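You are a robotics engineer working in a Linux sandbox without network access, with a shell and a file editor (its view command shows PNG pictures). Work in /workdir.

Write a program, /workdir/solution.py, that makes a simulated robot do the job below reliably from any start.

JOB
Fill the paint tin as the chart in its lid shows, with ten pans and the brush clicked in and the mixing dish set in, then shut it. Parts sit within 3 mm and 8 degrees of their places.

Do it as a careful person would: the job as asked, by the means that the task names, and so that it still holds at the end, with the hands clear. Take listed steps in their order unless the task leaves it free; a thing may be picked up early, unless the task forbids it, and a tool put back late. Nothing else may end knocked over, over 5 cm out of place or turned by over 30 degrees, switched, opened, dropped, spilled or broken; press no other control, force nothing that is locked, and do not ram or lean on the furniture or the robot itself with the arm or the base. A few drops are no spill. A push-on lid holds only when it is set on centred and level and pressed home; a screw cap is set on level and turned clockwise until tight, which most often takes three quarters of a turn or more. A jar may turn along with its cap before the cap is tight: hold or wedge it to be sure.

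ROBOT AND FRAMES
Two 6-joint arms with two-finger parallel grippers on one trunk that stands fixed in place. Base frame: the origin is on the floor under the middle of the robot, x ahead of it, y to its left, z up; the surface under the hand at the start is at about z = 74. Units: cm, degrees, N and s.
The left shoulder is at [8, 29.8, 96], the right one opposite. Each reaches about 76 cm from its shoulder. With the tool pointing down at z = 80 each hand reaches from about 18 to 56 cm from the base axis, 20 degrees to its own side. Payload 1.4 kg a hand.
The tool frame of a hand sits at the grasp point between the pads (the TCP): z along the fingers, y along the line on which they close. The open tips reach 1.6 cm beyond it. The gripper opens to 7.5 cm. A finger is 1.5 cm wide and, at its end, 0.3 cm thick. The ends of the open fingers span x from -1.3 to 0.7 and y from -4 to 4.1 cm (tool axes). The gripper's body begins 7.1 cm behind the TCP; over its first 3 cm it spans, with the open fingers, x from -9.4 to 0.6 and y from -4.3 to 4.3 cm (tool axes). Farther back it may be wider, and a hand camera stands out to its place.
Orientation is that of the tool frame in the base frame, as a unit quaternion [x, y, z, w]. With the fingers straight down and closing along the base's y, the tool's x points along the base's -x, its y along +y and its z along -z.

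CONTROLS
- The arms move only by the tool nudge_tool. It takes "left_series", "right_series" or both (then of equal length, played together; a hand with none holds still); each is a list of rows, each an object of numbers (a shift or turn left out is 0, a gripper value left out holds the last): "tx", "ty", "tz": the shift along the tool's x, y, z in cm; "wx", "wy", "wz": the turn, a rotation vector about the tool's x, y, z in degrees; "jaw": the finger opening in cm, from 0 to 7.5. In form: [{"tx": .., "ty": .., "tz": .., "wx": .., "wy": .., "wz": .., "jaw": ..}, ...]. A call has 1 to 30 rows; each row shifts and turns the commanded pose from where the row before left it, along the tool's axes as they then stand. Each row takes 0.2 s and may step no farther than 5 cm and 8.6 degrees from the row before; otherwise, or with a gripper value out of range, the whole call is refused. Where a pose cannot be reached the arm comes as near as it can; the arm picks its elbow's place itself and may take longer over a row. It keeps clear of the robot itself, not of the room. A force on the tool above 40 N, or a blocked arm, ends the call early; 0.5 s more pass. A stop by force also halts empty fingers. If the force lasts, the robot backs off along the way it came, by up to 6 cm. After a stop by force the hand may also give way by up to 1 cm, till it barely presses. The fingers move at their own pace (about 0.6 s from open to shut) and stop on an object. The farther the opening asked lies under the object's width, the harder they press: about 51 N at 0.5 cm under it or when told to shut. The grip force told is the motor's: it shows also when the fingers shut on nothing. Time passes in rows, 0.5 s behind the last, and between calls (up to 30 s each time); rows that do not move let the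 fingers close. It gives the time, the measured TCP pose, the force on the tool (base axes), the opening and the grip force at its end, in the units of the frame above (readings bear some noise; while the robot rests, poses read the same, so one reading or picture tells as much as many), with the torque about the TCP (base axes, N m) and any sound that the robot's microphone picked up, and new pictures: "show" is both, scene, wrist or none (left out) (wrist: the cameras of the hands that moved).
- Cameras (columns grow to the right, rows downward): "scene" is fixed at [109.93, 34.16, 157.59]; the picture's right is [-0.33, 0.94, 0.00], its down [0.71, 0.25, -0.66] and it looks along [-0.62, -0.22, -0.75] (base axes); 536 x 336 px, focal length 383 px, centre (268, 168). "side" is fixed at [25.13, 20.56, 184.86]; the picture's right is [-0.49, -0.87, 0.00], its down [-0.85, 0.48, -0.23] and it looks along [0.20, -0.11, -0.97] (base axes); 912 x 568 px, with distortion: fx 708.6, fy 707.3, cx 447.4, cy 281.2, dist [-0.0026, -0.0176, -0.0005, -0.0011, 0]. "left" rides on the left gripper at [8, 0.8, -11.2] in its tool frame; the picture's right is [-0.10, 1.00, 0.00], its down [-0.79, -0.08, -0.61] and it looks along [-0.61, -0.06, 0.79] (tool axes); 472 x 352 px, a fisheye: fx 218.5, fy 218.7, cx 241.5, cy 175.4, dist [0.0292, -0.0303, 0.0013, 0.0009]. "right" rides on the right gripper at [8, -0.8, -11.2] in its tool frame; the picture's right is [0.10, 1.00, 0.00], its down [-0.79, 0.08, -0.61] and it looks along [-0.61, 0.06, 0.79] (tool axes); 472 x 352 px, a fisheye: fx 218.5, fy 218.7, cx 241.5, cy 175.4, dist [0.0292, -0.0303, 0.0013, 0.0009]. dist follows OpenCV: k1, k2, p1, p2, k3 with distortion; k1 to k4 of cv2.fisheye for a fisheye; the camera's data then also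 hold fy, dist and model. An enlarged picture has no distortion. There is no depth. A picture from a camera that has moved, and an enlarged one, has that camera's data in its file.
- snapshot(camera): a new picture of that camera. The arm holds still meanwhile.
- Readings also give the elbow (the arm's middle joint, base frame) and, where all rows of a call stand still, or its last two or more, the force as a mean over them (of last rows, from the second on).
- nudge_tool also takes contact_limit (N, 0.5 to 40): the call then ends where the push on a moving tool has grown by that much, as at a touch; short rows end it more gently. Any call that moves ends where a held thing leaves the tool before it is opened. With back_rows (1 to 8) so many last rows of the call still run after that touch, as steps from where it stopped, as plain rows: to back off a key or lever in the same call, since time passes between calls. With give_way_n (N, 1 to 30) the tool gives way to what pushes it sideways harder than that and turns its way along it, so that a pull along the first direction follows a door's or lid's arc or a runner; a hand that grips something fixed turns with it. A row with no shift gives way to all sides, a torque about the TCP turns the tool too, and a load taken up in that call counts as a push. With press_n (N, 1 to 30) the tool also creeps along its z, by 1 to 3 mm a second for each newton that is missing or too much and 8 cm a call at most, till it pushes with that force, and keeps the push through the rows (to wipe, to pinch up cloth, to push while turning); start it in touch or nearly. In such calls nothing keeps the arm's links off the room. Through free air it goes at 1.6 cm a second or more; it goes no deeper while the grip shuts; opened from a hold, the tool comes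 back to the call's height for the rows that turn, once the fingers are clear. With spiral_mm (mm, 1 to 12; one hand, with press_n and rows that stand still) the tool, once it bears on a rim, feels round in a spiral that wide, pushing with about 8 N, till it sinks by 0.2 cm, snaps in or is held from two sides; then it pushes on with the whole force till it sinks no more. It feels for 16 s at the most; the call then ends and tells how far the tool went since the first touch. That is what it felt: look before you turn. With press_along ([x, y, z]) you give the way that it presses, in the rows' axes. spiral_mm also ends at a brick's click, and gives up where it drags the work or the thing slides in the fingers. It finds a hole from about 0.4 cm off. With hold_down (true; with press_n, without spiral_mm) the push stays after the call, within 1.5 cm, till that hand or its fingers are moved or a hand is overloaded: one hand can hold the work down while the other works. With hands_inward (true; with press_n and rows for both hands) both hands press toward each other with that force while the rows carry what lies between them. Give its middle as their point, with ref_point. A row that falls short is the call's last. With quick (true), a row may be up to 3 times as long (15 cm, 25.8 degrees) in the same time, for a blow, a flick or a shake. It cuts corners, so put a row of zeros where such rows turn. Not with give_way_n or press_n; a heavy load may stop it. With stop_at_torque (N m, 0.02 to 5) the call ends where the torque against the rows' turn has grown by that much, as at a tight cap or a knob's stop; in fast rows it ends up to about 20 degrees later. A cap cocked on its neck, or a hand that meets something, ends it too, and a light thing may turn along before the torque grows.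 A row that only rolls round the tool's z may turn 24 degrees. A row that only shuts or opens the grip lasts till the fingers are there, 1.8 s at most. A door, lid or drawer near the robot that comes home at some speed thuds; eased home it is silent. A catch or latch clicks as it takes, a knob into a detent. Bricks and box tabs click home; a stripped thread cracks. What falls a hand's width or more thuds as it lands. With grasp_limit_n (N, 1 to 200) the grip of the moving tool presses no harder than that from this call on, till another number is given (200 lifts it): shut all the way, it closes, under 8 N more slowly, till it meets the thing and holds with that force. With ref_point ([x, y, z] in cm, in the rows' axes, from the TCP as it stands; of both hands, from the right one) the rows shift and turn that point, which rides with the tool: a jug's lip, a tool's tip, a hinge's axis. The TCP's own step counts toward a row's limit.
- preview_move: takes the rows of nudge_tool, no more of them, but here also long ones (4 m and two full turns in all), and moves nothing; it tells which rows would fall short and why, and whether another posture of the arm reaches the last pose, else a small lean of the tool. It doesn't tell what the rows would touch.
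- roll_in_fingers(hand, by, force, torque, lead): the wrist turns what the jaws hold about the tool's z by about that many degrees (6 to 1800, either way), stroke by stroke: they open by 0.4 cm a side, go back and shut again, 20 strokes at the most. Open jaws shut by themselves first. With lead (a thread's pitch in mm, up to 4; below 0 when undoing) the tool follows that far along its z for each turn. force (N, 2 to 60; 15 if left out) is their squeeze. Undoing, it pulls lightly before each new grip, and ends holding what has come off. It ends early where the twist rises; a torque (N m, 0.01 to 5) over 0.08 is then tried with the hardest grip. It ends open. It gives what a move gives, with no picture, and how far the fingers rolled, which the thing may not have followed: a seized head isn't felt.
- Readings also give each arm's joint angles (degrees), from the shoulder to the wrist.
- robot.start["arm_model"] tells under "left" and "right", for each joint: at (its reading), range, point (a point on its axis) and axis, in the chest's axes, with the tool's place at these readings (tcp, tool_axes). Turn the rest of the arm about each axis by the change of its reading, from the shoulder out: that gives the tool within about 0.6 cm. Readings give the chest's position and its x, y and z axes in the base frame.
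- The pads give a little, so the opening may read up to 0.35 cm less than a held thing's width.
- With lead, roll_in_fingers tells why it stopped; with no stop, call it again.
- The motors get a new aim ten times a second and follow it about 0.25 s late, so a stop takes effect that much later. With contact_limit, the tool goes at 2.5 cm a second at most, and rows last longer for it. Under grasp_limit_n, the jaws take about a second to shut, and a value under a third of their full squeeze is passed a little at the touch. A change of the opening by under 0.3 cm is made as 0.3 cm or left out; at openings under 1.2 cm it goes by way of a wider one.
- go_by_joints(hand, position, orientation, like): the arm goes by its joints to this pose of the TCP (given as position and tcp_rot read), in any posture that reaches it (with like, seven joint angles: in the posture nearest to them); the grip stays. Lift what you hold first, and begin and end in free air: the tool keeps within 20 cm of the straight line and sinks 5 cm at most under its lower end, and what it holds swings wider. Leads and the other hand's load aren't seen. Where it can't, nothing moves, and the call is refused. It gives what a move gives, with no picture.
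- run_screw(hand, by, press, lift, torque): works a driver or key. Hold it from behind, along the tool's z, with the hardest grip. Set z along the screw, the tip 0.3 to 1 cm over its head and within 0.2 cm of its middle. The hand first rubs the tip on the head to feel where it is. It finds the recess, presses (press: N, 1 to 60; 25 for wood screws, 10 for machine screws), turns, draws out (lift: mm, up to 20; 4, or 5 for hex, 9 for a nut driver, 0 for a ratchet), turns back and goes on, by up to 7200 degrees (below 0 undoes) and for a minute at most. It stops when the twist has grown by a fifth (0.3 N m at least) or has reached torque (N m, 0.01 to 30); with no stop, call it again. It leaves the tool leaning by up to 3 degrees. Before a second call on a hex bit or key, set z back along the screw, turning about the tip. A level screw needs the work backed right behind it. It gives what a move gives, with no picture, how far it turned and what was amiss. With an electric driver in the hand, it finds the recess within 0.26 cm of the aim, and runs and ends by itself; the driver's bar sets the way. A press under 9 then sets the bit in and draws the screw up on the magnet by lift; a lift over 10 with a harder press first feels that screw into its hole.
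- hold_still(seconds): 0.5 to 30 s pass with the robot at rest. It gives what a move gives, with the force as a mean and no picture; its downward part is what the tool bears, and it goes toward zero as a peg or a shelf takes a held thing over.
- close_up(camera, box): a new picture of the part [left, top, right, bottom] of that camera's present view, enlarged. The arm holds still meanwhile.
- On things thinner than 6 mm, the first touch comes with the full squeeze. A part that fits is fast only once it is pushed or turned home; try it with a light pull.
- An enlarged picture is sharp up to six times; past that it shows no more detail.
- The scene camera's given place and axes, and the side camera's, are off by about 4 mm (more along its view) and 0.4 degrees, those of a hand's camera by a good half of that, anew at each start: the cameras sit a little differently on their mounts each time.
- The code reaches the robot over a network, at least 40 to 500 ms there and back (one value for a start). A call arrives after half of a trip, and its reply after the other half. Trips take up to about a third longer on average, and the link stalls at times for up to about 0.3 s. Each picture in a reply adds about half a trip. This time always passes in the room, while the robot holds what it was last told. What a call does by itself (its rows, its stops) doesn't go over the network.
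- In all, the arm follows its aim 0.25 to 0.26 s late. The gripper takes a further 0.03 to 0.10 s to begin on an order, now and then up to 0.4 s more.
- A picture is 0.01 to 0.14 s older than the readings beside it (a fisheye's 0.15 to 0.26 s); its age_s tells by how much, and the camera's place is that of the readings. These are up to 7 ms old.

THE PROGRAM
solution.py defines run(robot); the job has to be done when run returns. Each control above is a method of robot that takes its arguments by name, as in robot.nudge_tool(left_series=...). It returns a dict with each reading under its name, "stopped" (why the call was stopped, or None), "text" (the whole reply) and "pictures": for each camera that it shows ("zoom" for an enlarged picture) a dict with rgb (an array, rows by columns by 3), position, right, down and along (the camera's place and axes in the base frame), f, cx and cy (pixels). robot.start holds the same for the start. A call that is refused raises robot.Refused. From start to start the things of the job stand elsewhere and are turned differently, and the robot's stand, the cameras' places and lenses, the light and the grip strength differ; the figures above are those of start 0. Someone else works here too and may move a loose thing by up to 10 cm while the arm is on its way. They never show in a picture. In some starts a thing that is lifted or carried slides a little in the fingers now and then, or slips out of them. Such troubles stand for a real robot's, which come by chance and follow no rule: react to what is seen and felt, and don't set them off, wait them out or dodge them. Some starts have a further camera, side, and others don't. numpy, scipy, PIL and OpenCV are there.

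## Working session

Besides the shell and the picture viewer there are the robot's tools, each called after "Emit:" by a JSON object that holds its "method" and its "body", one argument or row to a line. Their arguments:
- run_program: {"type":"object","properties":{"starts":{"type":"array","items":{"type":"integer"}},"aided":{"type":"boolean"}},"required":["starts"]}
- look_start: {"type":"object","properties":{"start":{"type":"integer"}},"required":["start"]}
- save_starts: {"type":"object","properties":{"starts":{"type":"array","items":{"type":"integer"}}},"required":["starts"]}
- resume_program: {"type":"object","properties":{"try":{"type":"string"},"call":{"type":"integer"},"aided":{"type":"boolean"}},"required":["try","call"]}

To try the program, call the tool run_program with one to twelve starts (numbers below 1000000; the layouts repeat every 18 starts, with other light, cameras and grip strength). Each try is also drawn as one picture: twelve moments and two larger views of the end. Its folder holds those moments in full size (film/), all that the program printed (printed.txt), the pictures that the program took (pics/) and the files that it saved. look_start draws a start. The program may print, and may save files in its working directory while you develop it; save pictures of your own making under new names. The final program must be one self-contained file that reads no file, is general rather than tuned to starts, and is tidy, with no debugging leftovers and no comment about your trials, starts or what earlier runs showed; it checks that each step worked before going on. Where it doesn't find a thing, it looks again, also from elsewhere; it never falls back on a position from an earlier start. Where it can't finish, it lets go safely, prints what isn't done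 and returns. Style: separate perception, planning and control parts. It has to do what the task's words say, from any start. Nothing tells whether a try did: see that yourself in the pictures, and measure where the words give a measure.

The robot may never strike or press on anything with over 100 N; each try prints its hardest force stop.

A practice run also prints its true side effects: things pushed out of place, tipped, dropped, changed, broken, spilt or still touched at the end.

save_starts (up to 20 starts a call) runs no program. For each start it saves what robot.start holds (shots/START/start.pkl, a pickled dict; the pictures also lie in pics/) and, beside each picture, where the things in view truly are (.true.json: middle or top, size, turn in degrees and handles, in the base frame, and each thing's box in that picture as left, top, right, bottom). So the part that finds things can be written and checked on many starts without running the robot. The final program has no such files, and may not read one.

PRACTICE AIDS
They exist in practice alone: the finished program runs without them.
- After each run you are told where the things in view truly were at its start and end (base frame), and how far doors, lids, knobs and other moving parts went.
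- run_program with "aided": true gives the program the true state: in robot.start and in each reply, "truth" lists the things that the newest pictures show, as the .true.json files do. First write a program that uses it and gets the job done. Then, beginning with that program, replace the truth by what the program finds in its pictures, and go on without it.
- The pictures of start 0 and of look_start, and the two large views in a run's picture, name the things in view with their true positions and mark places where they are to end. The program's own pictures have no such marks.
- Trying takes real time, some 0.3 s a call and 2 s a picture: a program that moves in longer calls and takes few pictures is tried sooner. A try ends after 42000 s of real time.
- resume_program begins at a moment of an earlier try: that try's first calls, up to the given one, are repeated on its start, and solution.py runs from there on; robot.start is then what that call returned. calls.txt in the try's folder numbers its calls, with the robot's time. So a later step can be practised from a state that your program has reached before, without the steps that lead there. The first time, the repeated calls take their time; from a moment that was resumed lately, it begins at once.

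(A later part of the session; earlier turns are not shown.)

```bash
cd /workdir && cat src/a_geom.py src/b_edges.py
```

```text
import collections
import copy
import functools
import itertools

import cv2
import numpy as np
from scipy import ndimage
from scipy.optimize import linear_sum_assignment
from scipy.spatial.transform import Rotation

# =============================================================================
# Geometry: poses are 4x4 matrices in cm, angles are in degrees
# =============================================================================

UP = np.array([0.0, 0.0, 1.0])
GAMMA = 1.6


def pose(rotation=None, position=None):
    m = np.eye(4)
    if rotation is not None:
        m[:3, :3] = rotation
    if position is not None:
        m[:3, 3] = position
    return m


def shift(x=0.0, y=0.0, z=0.0):
    return pose(position=[x, y, z])


def turn(vector):
    """Rotation matrix of a rotation vector."""
    return cv2.Rodrigues(np.radians(np.asarray(vector, float)))[0]


def spin(x=0.0, y=0.0, z=0.0):
    return pose(turn([x, y, z]))


def turn_vector(rotation):
    return Rotation.from_matrix(rotation[:3, :3]).as_rotvec(degrees=True)


def inverse(m):
    return pose(m[:3, :3].T, -m[:3, :3].T @ m[:3, 3])


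def apply(m, points):
    return np.asarray(points, float) @ m[:3, :3].T + m[:3, 3]


def carried(poses, points):
    """Points as each of many poses carries them."""
    return points @ np.swapaxes(poses[..., :3, :3], -1, -2) + poses[..., None, :3, 3]


def moved(m, step):
    """The pose after a small step (shift, turn) along its own axes."""
    return m @ pose(turn(step[3:6]), step[:3])


def step_between(a, b):
    """The step (shift, turn) along the axes of a that leads to b."""
    d = inverse(a) @ b
    return np.r_[d[:3, 3], turn_vector(d)]


def unit(v):
    v = np.asarray(v, float)
    return v / np.maximum(np.linalg.norm(v, axis=-1, keepdims=True), 1e-12)


def length(v):
    return float(np.linalg.norm(v))


def wrap(angle, period=360.0):
    return (angle + period / 2) % period - period / 2


def heading(v):
    return float(np.degrees(np.arctan2(v[1], v[0])))


def levelled(m):
    """The pose with its z turned upright."""
    return pose(turn([0, 0, heading(m[:3, 0])]), m[:3, 3])


def angle_between(a, b):
    return float(np.degrees(np.arccos(np.clip(unit(a) @ unit(b), -1, 1))))


class View:
    """A picture together with its camera's place and lens."""

    def __init__(self, picture):
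        self.rgb = np.asarray(picture["rgb"])
        axes = np.column_stack([picture["right"], picture["down"], picture["along"]])
        u, _, vt = np.linalg.svd(axes)
        self.pose = pose(u @ vt, picture["position"])
        self.focal = np.array([picture["f"], picture.get("fy", picture["f"])], float)
        self.centre = np.array([picture["cx"], picture["cy"]], float) - 0.5
        self.fisheye = picture.get("model") == "fisheye"
        self.dist = np.asarray(picture["dist"], float) if "dist" in picture else None
        self.size = np.array(self.rgb.shape[1::-1])
        self.whiteness = (self.rgb.min(axis=2).astype(np.float32) / 255) ** GAMMA
        self.cover = np.zeros(self.rgb.shape[:2], np.uint8)

    @property
    def position(self):
        return self.pose[:3, 3]

    def project(self, points):
        """Pixels of points given in the base frame."""
        p = (np.asarray(points, float) - self.pose[:3, 3]) @ self.pose[:3, :3]
        if self.fisheye:
            r = np.maximum(np.hypot(p[..., 0], p[..., 1]), 1e-9)
            theta = np.arctan2(r, p[..., 2])
            t2, k = np.minimum(theta, 1.35) ** 2, self.dist
            bent = theta * (1 + t2 * (k[0] + t2 * (k[1] + t2 * (k[2] + t2 * k[3]))))
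            flat = p[..., :2] * (bent / r)[..., None]
        else:
            flat = p[..., :2] / np.maximum(p[..., 2:], 1e-3)
            if self.dist is not None:
                k1, k2, p1, p2, k3 = self.dist
                x, y = flat[..., 0], flat[..., 1]
                r2 = np.minimum(x * x + y * y, 1.5)
                gain = 1 + r2 * (k1 + r2 * (k2 + r2 * k3))
                flat = np.stack([x * gain + 2 * p1 * x * y + p2 * (r2 + 2 * x * x),
                                 y * gain + p1 * (r2 + 2 * y * y) + 2 * p2 * x * y], -1)
        return flat * self.focal + self.centre

    def rays(self, pixels):
        """Unit directions in the base frame through the given pixels."""
        pixels = np.asarray(pixels, float)
        flat = ((pixels - self.centre) / self.focal).reshape(-1, 2)
        if self.fisheye:
            bent = np.maximum(np.linalg.norm(flat, axis=1), 1e-9)
            theta, k = bent.copy(), self.dist
            for _ in range(8):
                t2 = np.minimum(theta, 1.35) ** 2
                theta = bent / (1 + t2 * (k[0] + t2 * (k[1] + t2 * (k[2] + t2 * k[3]))))
            local = np.column_stack([flat * (np.sin(theta) / bent)[:, None], np.cos(theta)])
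        else:
            if self.dist is not None:
                flat = cv2.undistortPoints(flat[:, None], np.eye(3), self.dist)[:, 0]
            local = unit(np.column_stack([flat, np.ones(len(flat))]))
        return (local @ self.pose[:3, :3].T).reshape(pixels.shape[:-1] + (3,))

    def scale_at(self, point):
        """Pixels per cm round a point."""
        ray = unit(point - self.position)
        across = unit(np.cross(ray, self.pose[:3, 1]))
        pixels = self.project(point + 0.01 * np.array([0 * ray, across, np.cross(ray, across)]))
        return float(np.sqrt(abs(np.linalg.det(pixels[1:] - pixels[0]))) / 0.01)

    def in_channel(self, image):
        """The same view, with another measure (0 to 1) in place of whiteness."""
        other = copy.copy(self)
        other.whiteness = np.clip(image, 0, 1).astype(np.float32)
        return other

    def uncovered(self):
        """The same view, with nothing marked as hidden."""
        other = copy.copy(self)
        other.cover = np.zeros_like(self.cover)
        return other

    def onto_plane(self, pixels, plane):
        """Where the rays through the pixels meet the xy plane of a pose."""
        rays = self.rays(pixels)
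        normal = plane[:3, 2]
        reach = (plane[:3, 3] - self.position) @ normal / (rays @ normal)
        return self.position + rays * reach[..., None]

    def shows(self, pixels, margin=2.0):
        inside = np.all((pixels >= margin) & (pixels <= self.size - 1 - margin), axis=-1)
        if self.fisheye:
            inside &= np.linalg.norm(pixels - self.centre, axis=-1) < 1.0 * self.focal[0]
        return inside

    @staticmethod
    def sample(image, pixels):
        """Interpolated values of a one-channel image at the given pixels."""
        at = np.moveaxis(np.asarray(pixels, float), -1, 0)[::-1]
        return ndimage.map_coordinates(image, at, np.float32, 1, "nearest")

    def colours(self, pixels):
        return np.stack([self.sample(self.rgb[..., c], pixels) for c in range(3)], -1)

    def covered(self, pixels):
        """Which pixels are marked as hidden by the hand or by what it holds."""
        return self.sample(self.cover, pixels) > 0

    def in_sight(self, points):
        pixels = self.project(points)
        ahead = (np.asarray(points) - self.position) @ self.pose[:3, 2] > 0
        return ahead & self.shows(pixels) & ~self.covered(pixels)

    def plan_view(self, plane, x_range, y_range, cell):
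        """The xy plane of a pose redrawn to scale (columns: x, rows: y), and where it is seen."""
        xs = np.arange(x_range[0], x_range[1], cell)
        ys = np.arange(y_range[0], y_range[1], cell)
        grid = np.stack([*np.meshgrid(xs, ys), np.zeros((len(ys), len(xs)))], -1)
        pixels = self.project(apply(plane, grid)).astype(np.float32)
        image = cv2.remap(self.rgb, pixels[..., 0], pixels[..., 1], cv2.INTER_LINEAR)
        return image, self.shows(pixels) & ~self.covered(pixels)

# =============================================================================
# Perception: fitting the edges of a known shape to pictures
# =============================================================================


class Edges:
    """Points along a model's edges, each with its tangent and the way to its whiter side."""

    def __init__(self, rows=None):
        self.rows = np.zeros((0, 10)) if rows is None else rows

    def add(self, start, end, whiter, count, weight=1.0):
        start, end = np.asarray(start, float), np.asarray(end, float)
        rows = np.empty((count, 10))
        rows[:, :3] = start + np.outer((np.arange(count) + 0.5) / count, end - start)
        rows[:, 3:6], rows[:, 6:9], rows[:, 9] = unit(end - start), whiter, weight
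        self.rows = np.vstack([self.rows, rows])

    def placed(self, m):
        rows = self.rows.copy()
        rows[:, :3] = apply(m, rows[:, :3])
        rows[:, 3:6] = rows[:, 3:6] @ m[:3, :3].T
        rows[:, 6:9] = rows[:, 6:9] @ m[:3, :3].T
        return Edges(rows)

    def only(self, keep):
        return Edges(self.rows[keep])

    def __add__(self, other):
        return Edges(np.vstack([self.rows, other.rows]))

    @property
    def points(self):
        return self.rows[:, :3]


def rectangle_sides(centre, half_x, half_y, trim):
    """Start, end and outward direction of the four sides of a level rectangle."""
    centre = np.asarray(centre, float)
    for sign in (-1, 1):
        out = np.array([sign, 0.0, 0.0])
        run = np.array([0.0, half_y - trim, 0.0])
        yield centre + out * half_x - run, centre + out * half_x + run, out
        out = np.array([0.0, sign, 0.0])
        run = np.array([half_x - trim, 0.0, 0.0])
        yield centre + out * half_y - run, centre + out * half_y + run, out


def search_edges(view, pixels, normals, reach):
    """Along each normal, the offset and contrast of the best step up in whiteness."""
    offsets = np.arange(-reach - 3, reach + 3.01, 0.5)
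    spots = pixels[:, None] + normals[:, None] * offsets[:, None]
    side = np.column_stack([-normals[:, 1], normals[:, 0]])[:, None]
    profile = sum(view.sample(view.whiteness, spots + side * k) for k in (-1, 0, 1)) / 3
    slope = ndimage.gaussian_filter1d(profile, 1.3, axis=1, order=1, mode="nearest")
    peak = np.zeros(slope.shape, bool)
    peak[:, 6:-6] = (slope[:, 6:-6] >= slope[:, 5:-7]) & (slope[:, 6:-6] > slope[:, 7:-5])
    score = np.where(peak, slope * np.exp(-0.5 * (offsets / reach) ** 2), -1.0)
    rows, best = np.arange(len(pixels)), np.clip(score.argmax(1), 6, len(offsets) - 7)
    a, b, c = (slope[rows, best + k] for k in (-1, 0, 1))
    fine = np.clip(0.5 * (a - c) / np.minimum(a - 2 * b + c, -1e-6), -1, 1)
    dark, light = (255 * profile[rows, best + k] ** (1 / GAMMA) for k in (-3, 3))
    contrast = np.where(score[rows, best] > 0, (light - dark) / (light + dark + 30), 0.0)
    return offsets[best] + 0.5 * fine, contrast


def match_edges(view, edges, reach):
    """Which edge points are in sight, where the picture has them, their normals and weights."""
    pixels = view.project(edges.points)
    tangents = unit(view.project(edges.points + 0.01 * edges.rows[:, 3:6]) - pixels)
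    normals = np.column_stack([-tangents[:, 1], tangents[:, 0]])
    whiter = view.project(edges.points + 0.01 * edges.rows[:, 6:9]) - pixels
    normals *= np.where(np.sum(normals * whiter, 1) < 0, -1.0, 1.0)[:, None]
    seen = view.shows(pixels, 4) & ~view.covered(pixels) & (edges.rows[:, 9] > 0)
    if not seen.any():
        return seen, np.zeros((0, 2)), np.zeros((0, 2)), np.zeros(0)
    offsets, contrast = search_edges(view, pixels[seen], normals[seen], reach)
    weights = np.clip((contrast - 0.04) / 0.1, 0, 1) * edges.rows[seen, 9]
    return seen, pixels[seen] + normals[seen] * offsets[:, None], normals[seen], weights


class Fit:
    """The outcome of fit_edges."""

    def __init__(self, model_pose, extra, share, count, covariance):
        self.pose, self.extra, self.share, self.count = model_pose, extra, share, count
        self.covariance = covariance

    def doubt(self, point=(0.0, 0.0, 0.0)):
        """The standard deviation, in cm, of the place of a point of the model."""
        x, y, z = point
        lever = np.radians([[0, z, -y], [-z, 0, x], [y, -x, 0]])
        jacobian = np.hstack([np.eye(3), lever])
        return float(np.sqrt(np.trace(jacobian @ self.covariance[:6, :6] @ jacobian.T)))


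def fit_edges(sights, guess, spread, reaches, extra=()):
    """Refine a model's pose, and its further parameters, on its edges in pictures.

    sights pairs each view with a function of (eye, extra) that gives the Edges seen from eye, in
    the model's frame. spread holds how far shift, turn and extra may stray from the guess;
    reaches the search widths, in cm.
    """
    spread, extra = np.asarray(spread, float), np.asarray(extra, float)
    x = np.zeros(len(spread))
    for reach in reaches:
        current = moved(guess, x)
        matches = []
        for view, model in sights:
            eye = apply(inverse(current), view.position)
            edges = model(eye, extra + x[6:])
            width = np.clip(reach * view.scale_at(apply(current, edges.points.mean(0))), 1.5, 60.0)
            seen, spots, normals, weights = match_edges(view, edges.placed(current), width)
            points = edges.points[seen]
            drifts = [model(eye, extra + x[6:] + 0.01 * e).points[seen] - points
                      for e in np.eye(len(extra))]
            drifts = np.reshape(drifts, (len(extra), len(points), 3)) / 0.01
            matches.append((view, points, drifts, spots, normals, weights, width))
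        base = x[6:].copy()

        def misses(x):
            m = moved(guess, x)
            return np.concatenate([
                np.sum((view.project(apply(m, points + np.tensordot(x[6:] - base, drifts, 1)))
                        - spots) * normals, 1)
                for view, points, drifts, spots, normals, _, _ in matches])

        weights = np.concatenate([m[5] for m in matches])
        widths = np.concatenate([np.full(len(m[5]), m[6]) for m in matches])
        miss = misses(x)
        jacobian = np.column_stack([(misses(x + 1e-3 * e) - miss) / 1e-3 for e in np.eye(len(x))])
        step = np.zeros(len(x))
        for softness in (0.6, 0.4, 0.3, 0.3):
            noise = softness * widths
            w = weights / (1 + ((miss + jacobian @ step) / noise) ** 2) ** 2 / noise ** 2
            normal = jacobian.T @ (jacobian * w[:, None]) + np.diag(spread ** -2)
            step = -np.linalg.solve(normal, jacobian.T @ (w * miss) + x / spread ** 2)
        x = x + step
    agree = (np.abs(misses(x)) < np.maximum(0.9, 0.4 * widths)) & (weights > 0.1)
    return Fit(moved(guess, x), extra + x[6:], agree.sum() / max(len(agree), 1), int(agree.sum()),
               np.linalg.inv(normal))
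```

```bash
cd /workdir && cat src/c_shapes.py src/d_find.py
```

```text
# =============================================================================
# Perception: the shapes of the tin, the parts and the fingers
# =============================================================================

# Tin frame: origin under the middle of its base, x toward the dish, y toward the lid.
TIN_HALF = np.array([8.9, 5.9])
TIN_FLOOR, RIB_TOP, CLIP_TOP, TIN_RIM, CHART_Z = 0.3, 0.6, 1.1, 1.3, 0.475
LID_Y, LID_FLOOR, LID_TOP = 11.81, 0.73, 2.6
LABEL_HALF = np.array([6.25, 3.75])
CELLS = [(-6.8 + 2.2 * i, y) for y in (2.7, -2.7) for i in range(5)]
DISH_SEAT = shift(5.8, 0, TIN_FLOOR + 0.55)
BRUSH_SEAT = shift(-2.4, 0, TIN_FLOOR + 0.45) @ spin(z=-90)
HINGE = shift(0, 5.9, TIN_RIM)

# Part frames: origin in the middle, y along the length, z up when seated.
PAN_HALF = np.array([0.95, 1.5, 0.5])
PAINT_HALF = np.array([0.85, 1.4])
DISH_HALF = np.array([1.5, 4.2, 0.55])
BRUSH_HALF = np.array([0.45, 5.2, 0.45])
ALONG = np.array([0.0, 1.0, 0.0])

TIP_Z = 1.6
TABLE_Z = 74.0
LYING_Z = TABLE_Z + 1.2


def lid_frame(raised):
    """Carries the flat-open lid, in the tin's frame, to where it is when raised by an angle."""
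    return HINGE @ spin(x=raised) @ inverse(HINGE)


def chart_edges():
    edges = Edges()
    for x, y in CELLS:
        for a, b, out in rectangle_sides([x - 0.01, LID_Y + y, CHART_Z], 0.902, 1.695, 0.25):
            edges.add(a, b, out, 5 if out[0] else 3)
    return edges


CHART_EDGES = chart_edges()


def tray_edges(eye, centre, half_x, half_y, free_slope):
    """The border of a tray's white floor, where the tray's own wall does not hide it."""
    edges = Edges()
    for a, b, out in rectangle_sides(centre, half_x, half_y, 0.8):
        slope = (eye - a) @ out / max(eye[2] - a[2], 1e-3)
        edges.add(a, b, -out, 30 if out[0] else 44, float(slope < free_slope))
    return edges


def tin_edges(eye, extra):
    """The open tin; extra holds how far the lid is raised."""
    lid = lid_frame(extra[0])
    lid_eye = apply(inverse(lid), eye)
    chart = CHART_EDGES + tray_edges(lid_eye, [0, LID_Y, CHART_Z], 8.32, 5.313, 0.25)
    return tray_edges(eye, [0, 0, TIN_FLOOR], 8.595, 5.586, 0.05) + chart.placed(lid)


def label_edges(eye, extra):
    """Both borders of the gold line round the label on the shut lid; extra holds half its width."""
    edges = Edges()
    for side in (-1, 1):
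        for a, b, out in rectangle_sides([0, 0, LID_TOP], *(LABEL_HALF + extra[0] * side), 0.6):
            edges.add(a, b, -side * out, 12 if out[0] else 20)
    return edges


def block_edges(eye, half, taper, radii, density):
    """The outline of a white block against darker surroundings.

    The block narrows downward by taper a side; radii round its bottom, upright and top edges.
    """
    def corner(signs):
        inset = taper * (signs[2] < 0)
        return np.array(signs) * (half - [inset, inset, 0])

    def normal(axis, sign):
        return unit(np.eye(3)[axis] * sign - UP * (taper / half[2] / 2 if axis < 2 else 0))

    edges = Edges()
    for axis in range(3):
        a, b = (axis + 1) % 3, (axis + 2) % 3
        for sign_a, sign_b in itertools.product((-1, 1), repeat=2):
            signs = np.ones(3)
            signs[a], signs[b] = sign_a, sign_b
            start, end = corner(signs - 2 * np.eye(3)[axis]), corner(signs)
            middle, faces = (start + end) / 2, (normal(a, sign_a), normal(b, sign_b))
            if ((eye - middle) @ faces[0] > 0) == ((eye - middle) @ faces[1] > 0):
                continue
            run = (end - start) / 2 - 0.25 * unit(end - start)
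            out = unit(np.cross(middle - eye, run))
            out *= np.sign(out @ middle)
            middle += radii[1 if axis == 2 else 1 + int(signs[2])] * (out - faces[0] - faces[1])
            edges.add(middle - run, middle + run, -out, max(3, round(density * half[axis])))
    return edges


def top_edges(eye, half, count):
    """Where a block's bright top meets the darker sides that face the eye."""
    edges = Edges()
    for a, b, out in rectangle_sides([0, 0, half[2]], half[0] - 0.01, half[1] - 0.01, 0.25):
        if eye[2] > half[2] and (eye - a) @ out > 1.0:
            edges.add(a, b, -out, count, 0.5)
    return edges


def paint_edges(eye, extra=(), far_side=True):
    """The border of a pan's paint against the bright rim."""
    edges = Edges()
    for a, b, out in rectangle_sides([0, 0, PAN_HALF[2]], *PAINT_HALF, 0.2):
        beyond = (eye - a) @ out
        if eye[2] > PAN_HALF[2] and (far_side or beyond > -5.0):
            offset = 0.019 * out if beyond > 0 else 0.004 * out + 0.008 * UP
            edges.add(a + offset, b + offset, out, 18 if out[0] else 12)
    return edges


def pan_outline(eye, extra=()):
    return block_edges(eye, PAN_HALF, 0.034, (0.1, 0.15, 0.02), 10)


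def pan_edges(eye, extra=()):
    return pan_outline(eye) + paint_edges(eye) + top_edges(eye, PAN_HALF, 10)


def near_paint_edges(eye, extra=()):
    return paint_edges(eye, far_side=False)


def far_rim_edges(eye, extra=()):
    """The far rim of a held pan: it lies in the fingers' shade and is darker than what is behind it."""
    edges = Edges()
    out = np.array([-np.sign(eye[0]), 0.0, 0.0])
    middle = out * (PAN_HALF[0] - 0.025) + UP * PAN_HALF[2]
    edges.add(middle - [0, 1.1, 0], middle + [0, 1.1, 0], out, 22)
    return edges


def well_edges():
    """The borders of the dish's three wells."""
    edges = Edges()
    for y, angle in itertools.product((-2.705, 0.0, 2.705), range(0, 360, 15)):
        out, run = turn([0, 0, angle]).T[:2]
        middle = np.array([0.0, y, DISH_HALF[2]]) + 1.136 * out
        edges.add(middle - run, middle + run, out, 1)
    return edges


WELL_EDGES = well_edges()


def dish_edges(eye, extra=()):
    """The border of the dish's top."""
    outline = block_edges(eye, DISH_HALF, 0.03, (0.1, 0.15, 0.15), 8)
    return outline.only(outline.points[:, 2] > 0.4) + top_edges(eye, DISH_HALF + [0.025, 0.025, -0.01], 16)


def brush_edges(eye, profile, count):
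    """The outline of a stretch of the brush; profile lists (place along it, radius) pairs."""
    edges = Edges()
    across = np.cross(ALONG, unit(eye * [1, 0, 1]))
    for (y0, r0), (y1, r1) in zip(profile, profile[1:]):
        for side in (-across, across):
            start, end = ALONG * y0 + r0 * side, ALONG * y1 + r1 * side
            trim = 0.12 * unit(end - start)
            edges.add(start + trim, end - trim, -side, max(2, round(count * (y1 - y0))))
    return edges


def ring_edges(eye, place, radius, inward, nearness=0.96):
    """A stretch of the ring round the brush at a place along it; nearness is 1 on the eye's side."""
    edges = Edges()
    toward = unit(eye * [1, 0, 1])
    middle, run = ALONG * place + nearness * radius * toward, 0.5 * radius * np.cross(ALONG, toward)
    edges.add(middle - run, middle + run, inward * ALONG, 6, 2.0)
    return edges


def handle_edges(eye, extra):
    """The brush's handle; extra holds how much thicker than they are handle and ferrule seem."""
    profile = np.array([(-5.2, 0.28), (-4.7, 0.44), (1.85, 0.44)]) + [0, extra[0]]
    return brush_edges(eye, profile, 5) + ring_edges(eye, -5.2, 0.26, 1, np.interp(eye[1], (-13, -7), (-0.7, 0.96)))


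def ferrule_edges(eye, extra):
    profile = np.array([(1.85, 0.44), (3.45, 0.3)]) + [0, extra[1]]
    return brush_edges(eye, profile, 5)


def ferrule_ends(eye, extra):
    return ring_edges(eye, 1.85, 0.44, 1) + ring_edges(eye, 3.45, 0.3, -1)


def hair_edges(eye, extra):
    return brush_edges(eye, [(4.0, 0.335), (5.1, 0.045)], 7)


def finger_edges(jaw, eye):
    """The outline of the two fingertips in the tool's frame."""
    edges = Edges()
    for side in (-1, 1):
        def outer(up):
            return [0.6, side * (jaw / 2 + 0.271 + 0.178 * up), TIP_Z - up]

        def inner(x, up):
            return [x, side * (jaw / 2 + 0.015 + 0.016 * up), TIP_Z - up]

        edges.add(outer(0.3), outer(1.8), [0, side, 0], 12)
        edges.add([0.6, side * (jaw / 2 + 0.03), 1.467], [0.6, side * (jaw / 2 + 0.1), 1.467], UP, 2, 3)
        if jaw / 2 - side * eye[1] > 0.6:
            edges.add(inner(-1.002, 0.3), inner(-2.943, 3.0), [0, -side, 0], 14)
            edges.add(inner(0.4, 0.0), inner(-0.55, 0.0), [0, -side, 0], 5)
    return edges


def finger_section(side, jaw, up):
    """The corners of a finger's cross-section, so far above its tip, in the tool's frame."""
    thickness = 0.28 + 0.18 * min(up, 2.8) + 0.55 * max(up - 2.8, 0.0)
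    return [[x, side * (jaw / 2 + y), TIP_Z - up]
            for x in (0.62, -0.75 - 0.75 * up) for y in (0.0, thickness)]


def box_corners(half):
    return np.array(list(itertools.product((-1, 1), repeat=3))) * half


def cover_solid(view, corners, margin):
    """Mark in a view the pixels that a convex solid hides, with a margin in cm."""
    pairs = np.array(list(itertools.combinations(corners, 2)))
    points = np.concatenate([pairs[:, 0] * t + pairs[:, 1] * (1 - t) for t in np.linspace(0, 1, 5)])
    hull = cv2.convexHull(np.clip(view.project(points), -4000, 4000).astype(np.int32))
    width = margin * view.scale_at(view.position + 12.0 * view.pose[:3, 2])
    cv2.fillConvexPoly(view.cover, hull, 1)
    cv2.polylines(view.cover, [hull], True, 1, max(1, int(2 * width)))


def cover_box(view, low, high):
    """Mark in a view the pixels that a large box hides, which stands square in the base frame."""
    rays = view.rays(np.stack(np.meshgrid(*(np.linspace(0, n - 1, 80) for n in view.size)), -1))
    reaches = (np.array([low, high])[:, None, None] - view.position) / (rays + 1e-9)
    hit = reaches.max(0).min(-1) > np.maximum(reaches.min(0).max(-1), 0.0)
    view.cover |= cv2.resize(hit.astype(np.uint8), view.cover.shape[::-1])


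def cover_hand(view, tool, jaw, margin):
    """Mark in a hand camera's view what the hand itself hides."""
    for side in (-1, 1):
        for low, high in ((0.0, 2.8), (2.8, 8.7)):
            corners = finger_section(side, jaw, low) + finger_section(side, jaw, high)
            cover_solid(view, apply(tool, corners), margin)
    cover_solid(view, apply(tool @ shift(-4.4, 0, -8.5), box_corners([5.2, 5.6, 1.5])), margin)
# =============================================================================
# Perception: finding the tin
# =============================================================================


def tin_template(cell):
    """How white the open tin is from above, about its hinge, with zero mean."""
    x, y = np.meshgrid(np.arange(-9.0, 9.01, cell), np.arange(-12.0, 12.01, cell) + 5.9)
    white = np.zeros(x.shape, np.float32)
    white[(np.abs(x) < 8.45) & (np.abs(y) < 5.45)] = 0.8
    white[(np.abs(x) < 8.3) & (np.abs(y - LID_Y) < 5.3)] = 1.0
    for cell_x, cell_y in CELLS:
        white[(np.abs(x - cell_x) < 0.9) & (np.abs(y - LID_Y - cell_y) < 1.7)] = 0.1
    white -= ndimage.gaussian_filter(white, 1.5 / cell, mode="constant", cval=0.35)
    return white - white.mean()


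def search_tin(view, guess, span, turns, cell):
    """The pose near the guess, within a span and by one of the turns, that looks most like the tin."""
    template = tin_template(cell)
    best, best_pose = -np.inf, guess
    for angle in turns:
        hinge = guess @ shift(y=5.9) @ spin(z=angle)
        x_range, y_range = (-9.0 - span, 9.01 + span), (-12.0 - span, 12.01 + span)
        image, seen = view.plan_view(hinge @ shift(z=0.5), x_range, y_range, cell)
        white, seen = image.min(axis=2).astype(np.float32), seen.astype(np.float32)
        blurred = [cv2.GaussianBlur(a, (0, 0), 1.5 / cell) for a in (white * seen, seen)]
        detail = (white - blurred[0] / (blurred[1] + 1e-3)) * seen
        _, score, _, spot = cv2.minMaxLoc(cv2.matchTemplate(detail, template, cv2.TM_CCORR))
        if score > best:
            best, best_pose = score, hinge @ shift(spot[0] * cell - span, spot[1] * cell - span - 5.9)
    return best_pose


def fit_tin(view, guess, raised=0.0, reaches=(1.0, 0.8, 0.6, 0.45, 0.3, 0.2, 0.12, 0.1)):
    """The fit of the open tin. If its lid seems to have risen, the base is also sought from the lid."""
    def fit(start, widths):
        return fit_edges([(view, tin_edges)], start, [2, 2, 2, 6, 6, 6, 2], widths, [raised])

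    fits = [fit(guess, reaches)]
    if abs(fits[0].extra[0] - raised) > 2.5:
        fits.append(fit(fits[0].pose @ lid_frame(fits[0].extra[0] - raised), reaches[-4:]))
    return max(fits, key=lambda fit: fit.share)


def best_tin(view, guesses, raised, chart):
    """The first good fit of the open tin from any of the guesses, else the best fair one, or None."""
    fair = []
    for guess, options in guesses:
        fit = fit_tin(view, guess, raised, **options)
        if fit.share > 0.68 and fit.count > 80 and fit.pose[2, 2] > 0.9 and shows_chart(view, fit, chart):
            if fit.share > 0.85:
                return fit
            fair.append(fit)
    return max(fair, key=lambda fit: fit.share, default=None)


def find_tin(view, guess, span, chart=None):
    """The fit of the open tin, turned any way, within a span of the guess; or None."""
    def guesses():
        for height in (0.0, 2.0, -2.0, 4.0):
            rough = search_tin(view, shift(z=height) @ guess, span, np.arange(0, 360, 8), 0.5)
            for flip in (0, 180):
                flipped = rough @ HINGE @ spin(z=flip) @ inverse(HINGE)
                yield search_tin(view, flipped, 1.5, (-6, -3, 0, 3, 6), 0.25), {}

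    return best_tin(view, guesses(), 0.0, chart)


def track_tin(view, guess, raised, chart):
    """The fit of the open tin, searched the more widely the less it is where it was; or None."""
    def guesses():
        yield guess, {"reaches": (0.25, 0.2, 0.12, 0.1)}
        yield guess, {}
        for start in (guess, shift(z=TABLE_Z + 0.8 - guess[2, 3]) @ levelled(guess)):
            for height in (0.0, -1.7, 1.7):
                yield search_tin(view, shift(z=height) @ start, 4.5, (-8, -4, 0, 4, 8), 0.25), {}

    return best_tin(view, guesses(), raised, chart) or find_tin(view, guess, 13.0, chart)


def find_shut_tin(view, guess):
    """The fit of the shut tin, by the gold line on its lid, near the guess; or None."""
    cell, span = 0.2, 12.0
    scale = view.scale_at(apply(guess, [0, 0, LID_TOP]))
    red, _, blue = np.moveaxis(view.rgb.astype(np.float32), 2, 0)
    size = int(0.4 * scale + 4) | 1
    thin = cv2.morphologyEx((red - blue) / (red + blue + 60), cv2.MORPH_TOPHAT, np.ones((size, size)))
    lines = copy.copy(view)
    lines.rgb = cv2.GaussianBlur(np.clip(thin, 0.05, 0.2) - 0.05, (0, 0), 0.15 * scale)
    x, y = np.meshgrid(*(np.arange(-half - 1.4, half + 1.41, cell) for half in LABEL_HALF))
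    beyond = np.maximum(np.abs(x) - LABEL_HALF[0], np.abs(y) - LABEL_HALF[1])
    template = (np.exp(-(beyond / 0.35) ** 2) - 0.4 * np.exp(-(beyond / 0.9) ** 2)).astype(np.float32)
    found = []
    for height, angle in itertools.product((0.0, -1.3, 1.3), range(-40, 41, 4)):
        tin = levelled(guess) @ shift(z=height) @ spin(z=angle)
        ranges = [(-half - 1.4 - span, half + 1.41 + span) for half in LABEL_HALF]
        image, seen = lines.plan_view(tin @ shift(z=LID_TOP), *ranges, cell)
        _, score, _, spot = cv2.minMaxLoc(cv2.matchTemplate(image * seen, template, cv2.TM_CCORR))
        found.append((score, tin @ shift(*(np.array(spot) * cell - span))))
    sights = [(view.in_channel((thin - 0.02) / 0.4), label_edges)]
    fits = [fit_edges(sights, tin, [2, 2, 2, 1.5, 1.5, 6, 0.03], (0.6, 0.45, 0.3, 0.2, 0.15, 0.12), [2.0 / scale])
            for _, tin in sorted(found, key=lambda pair: -pair[0])[:3]]
    return max((fit for fit in fits if fit.share > 0.75 and fit.count > 75), key=lambda fit: fit.count, default=None)
```

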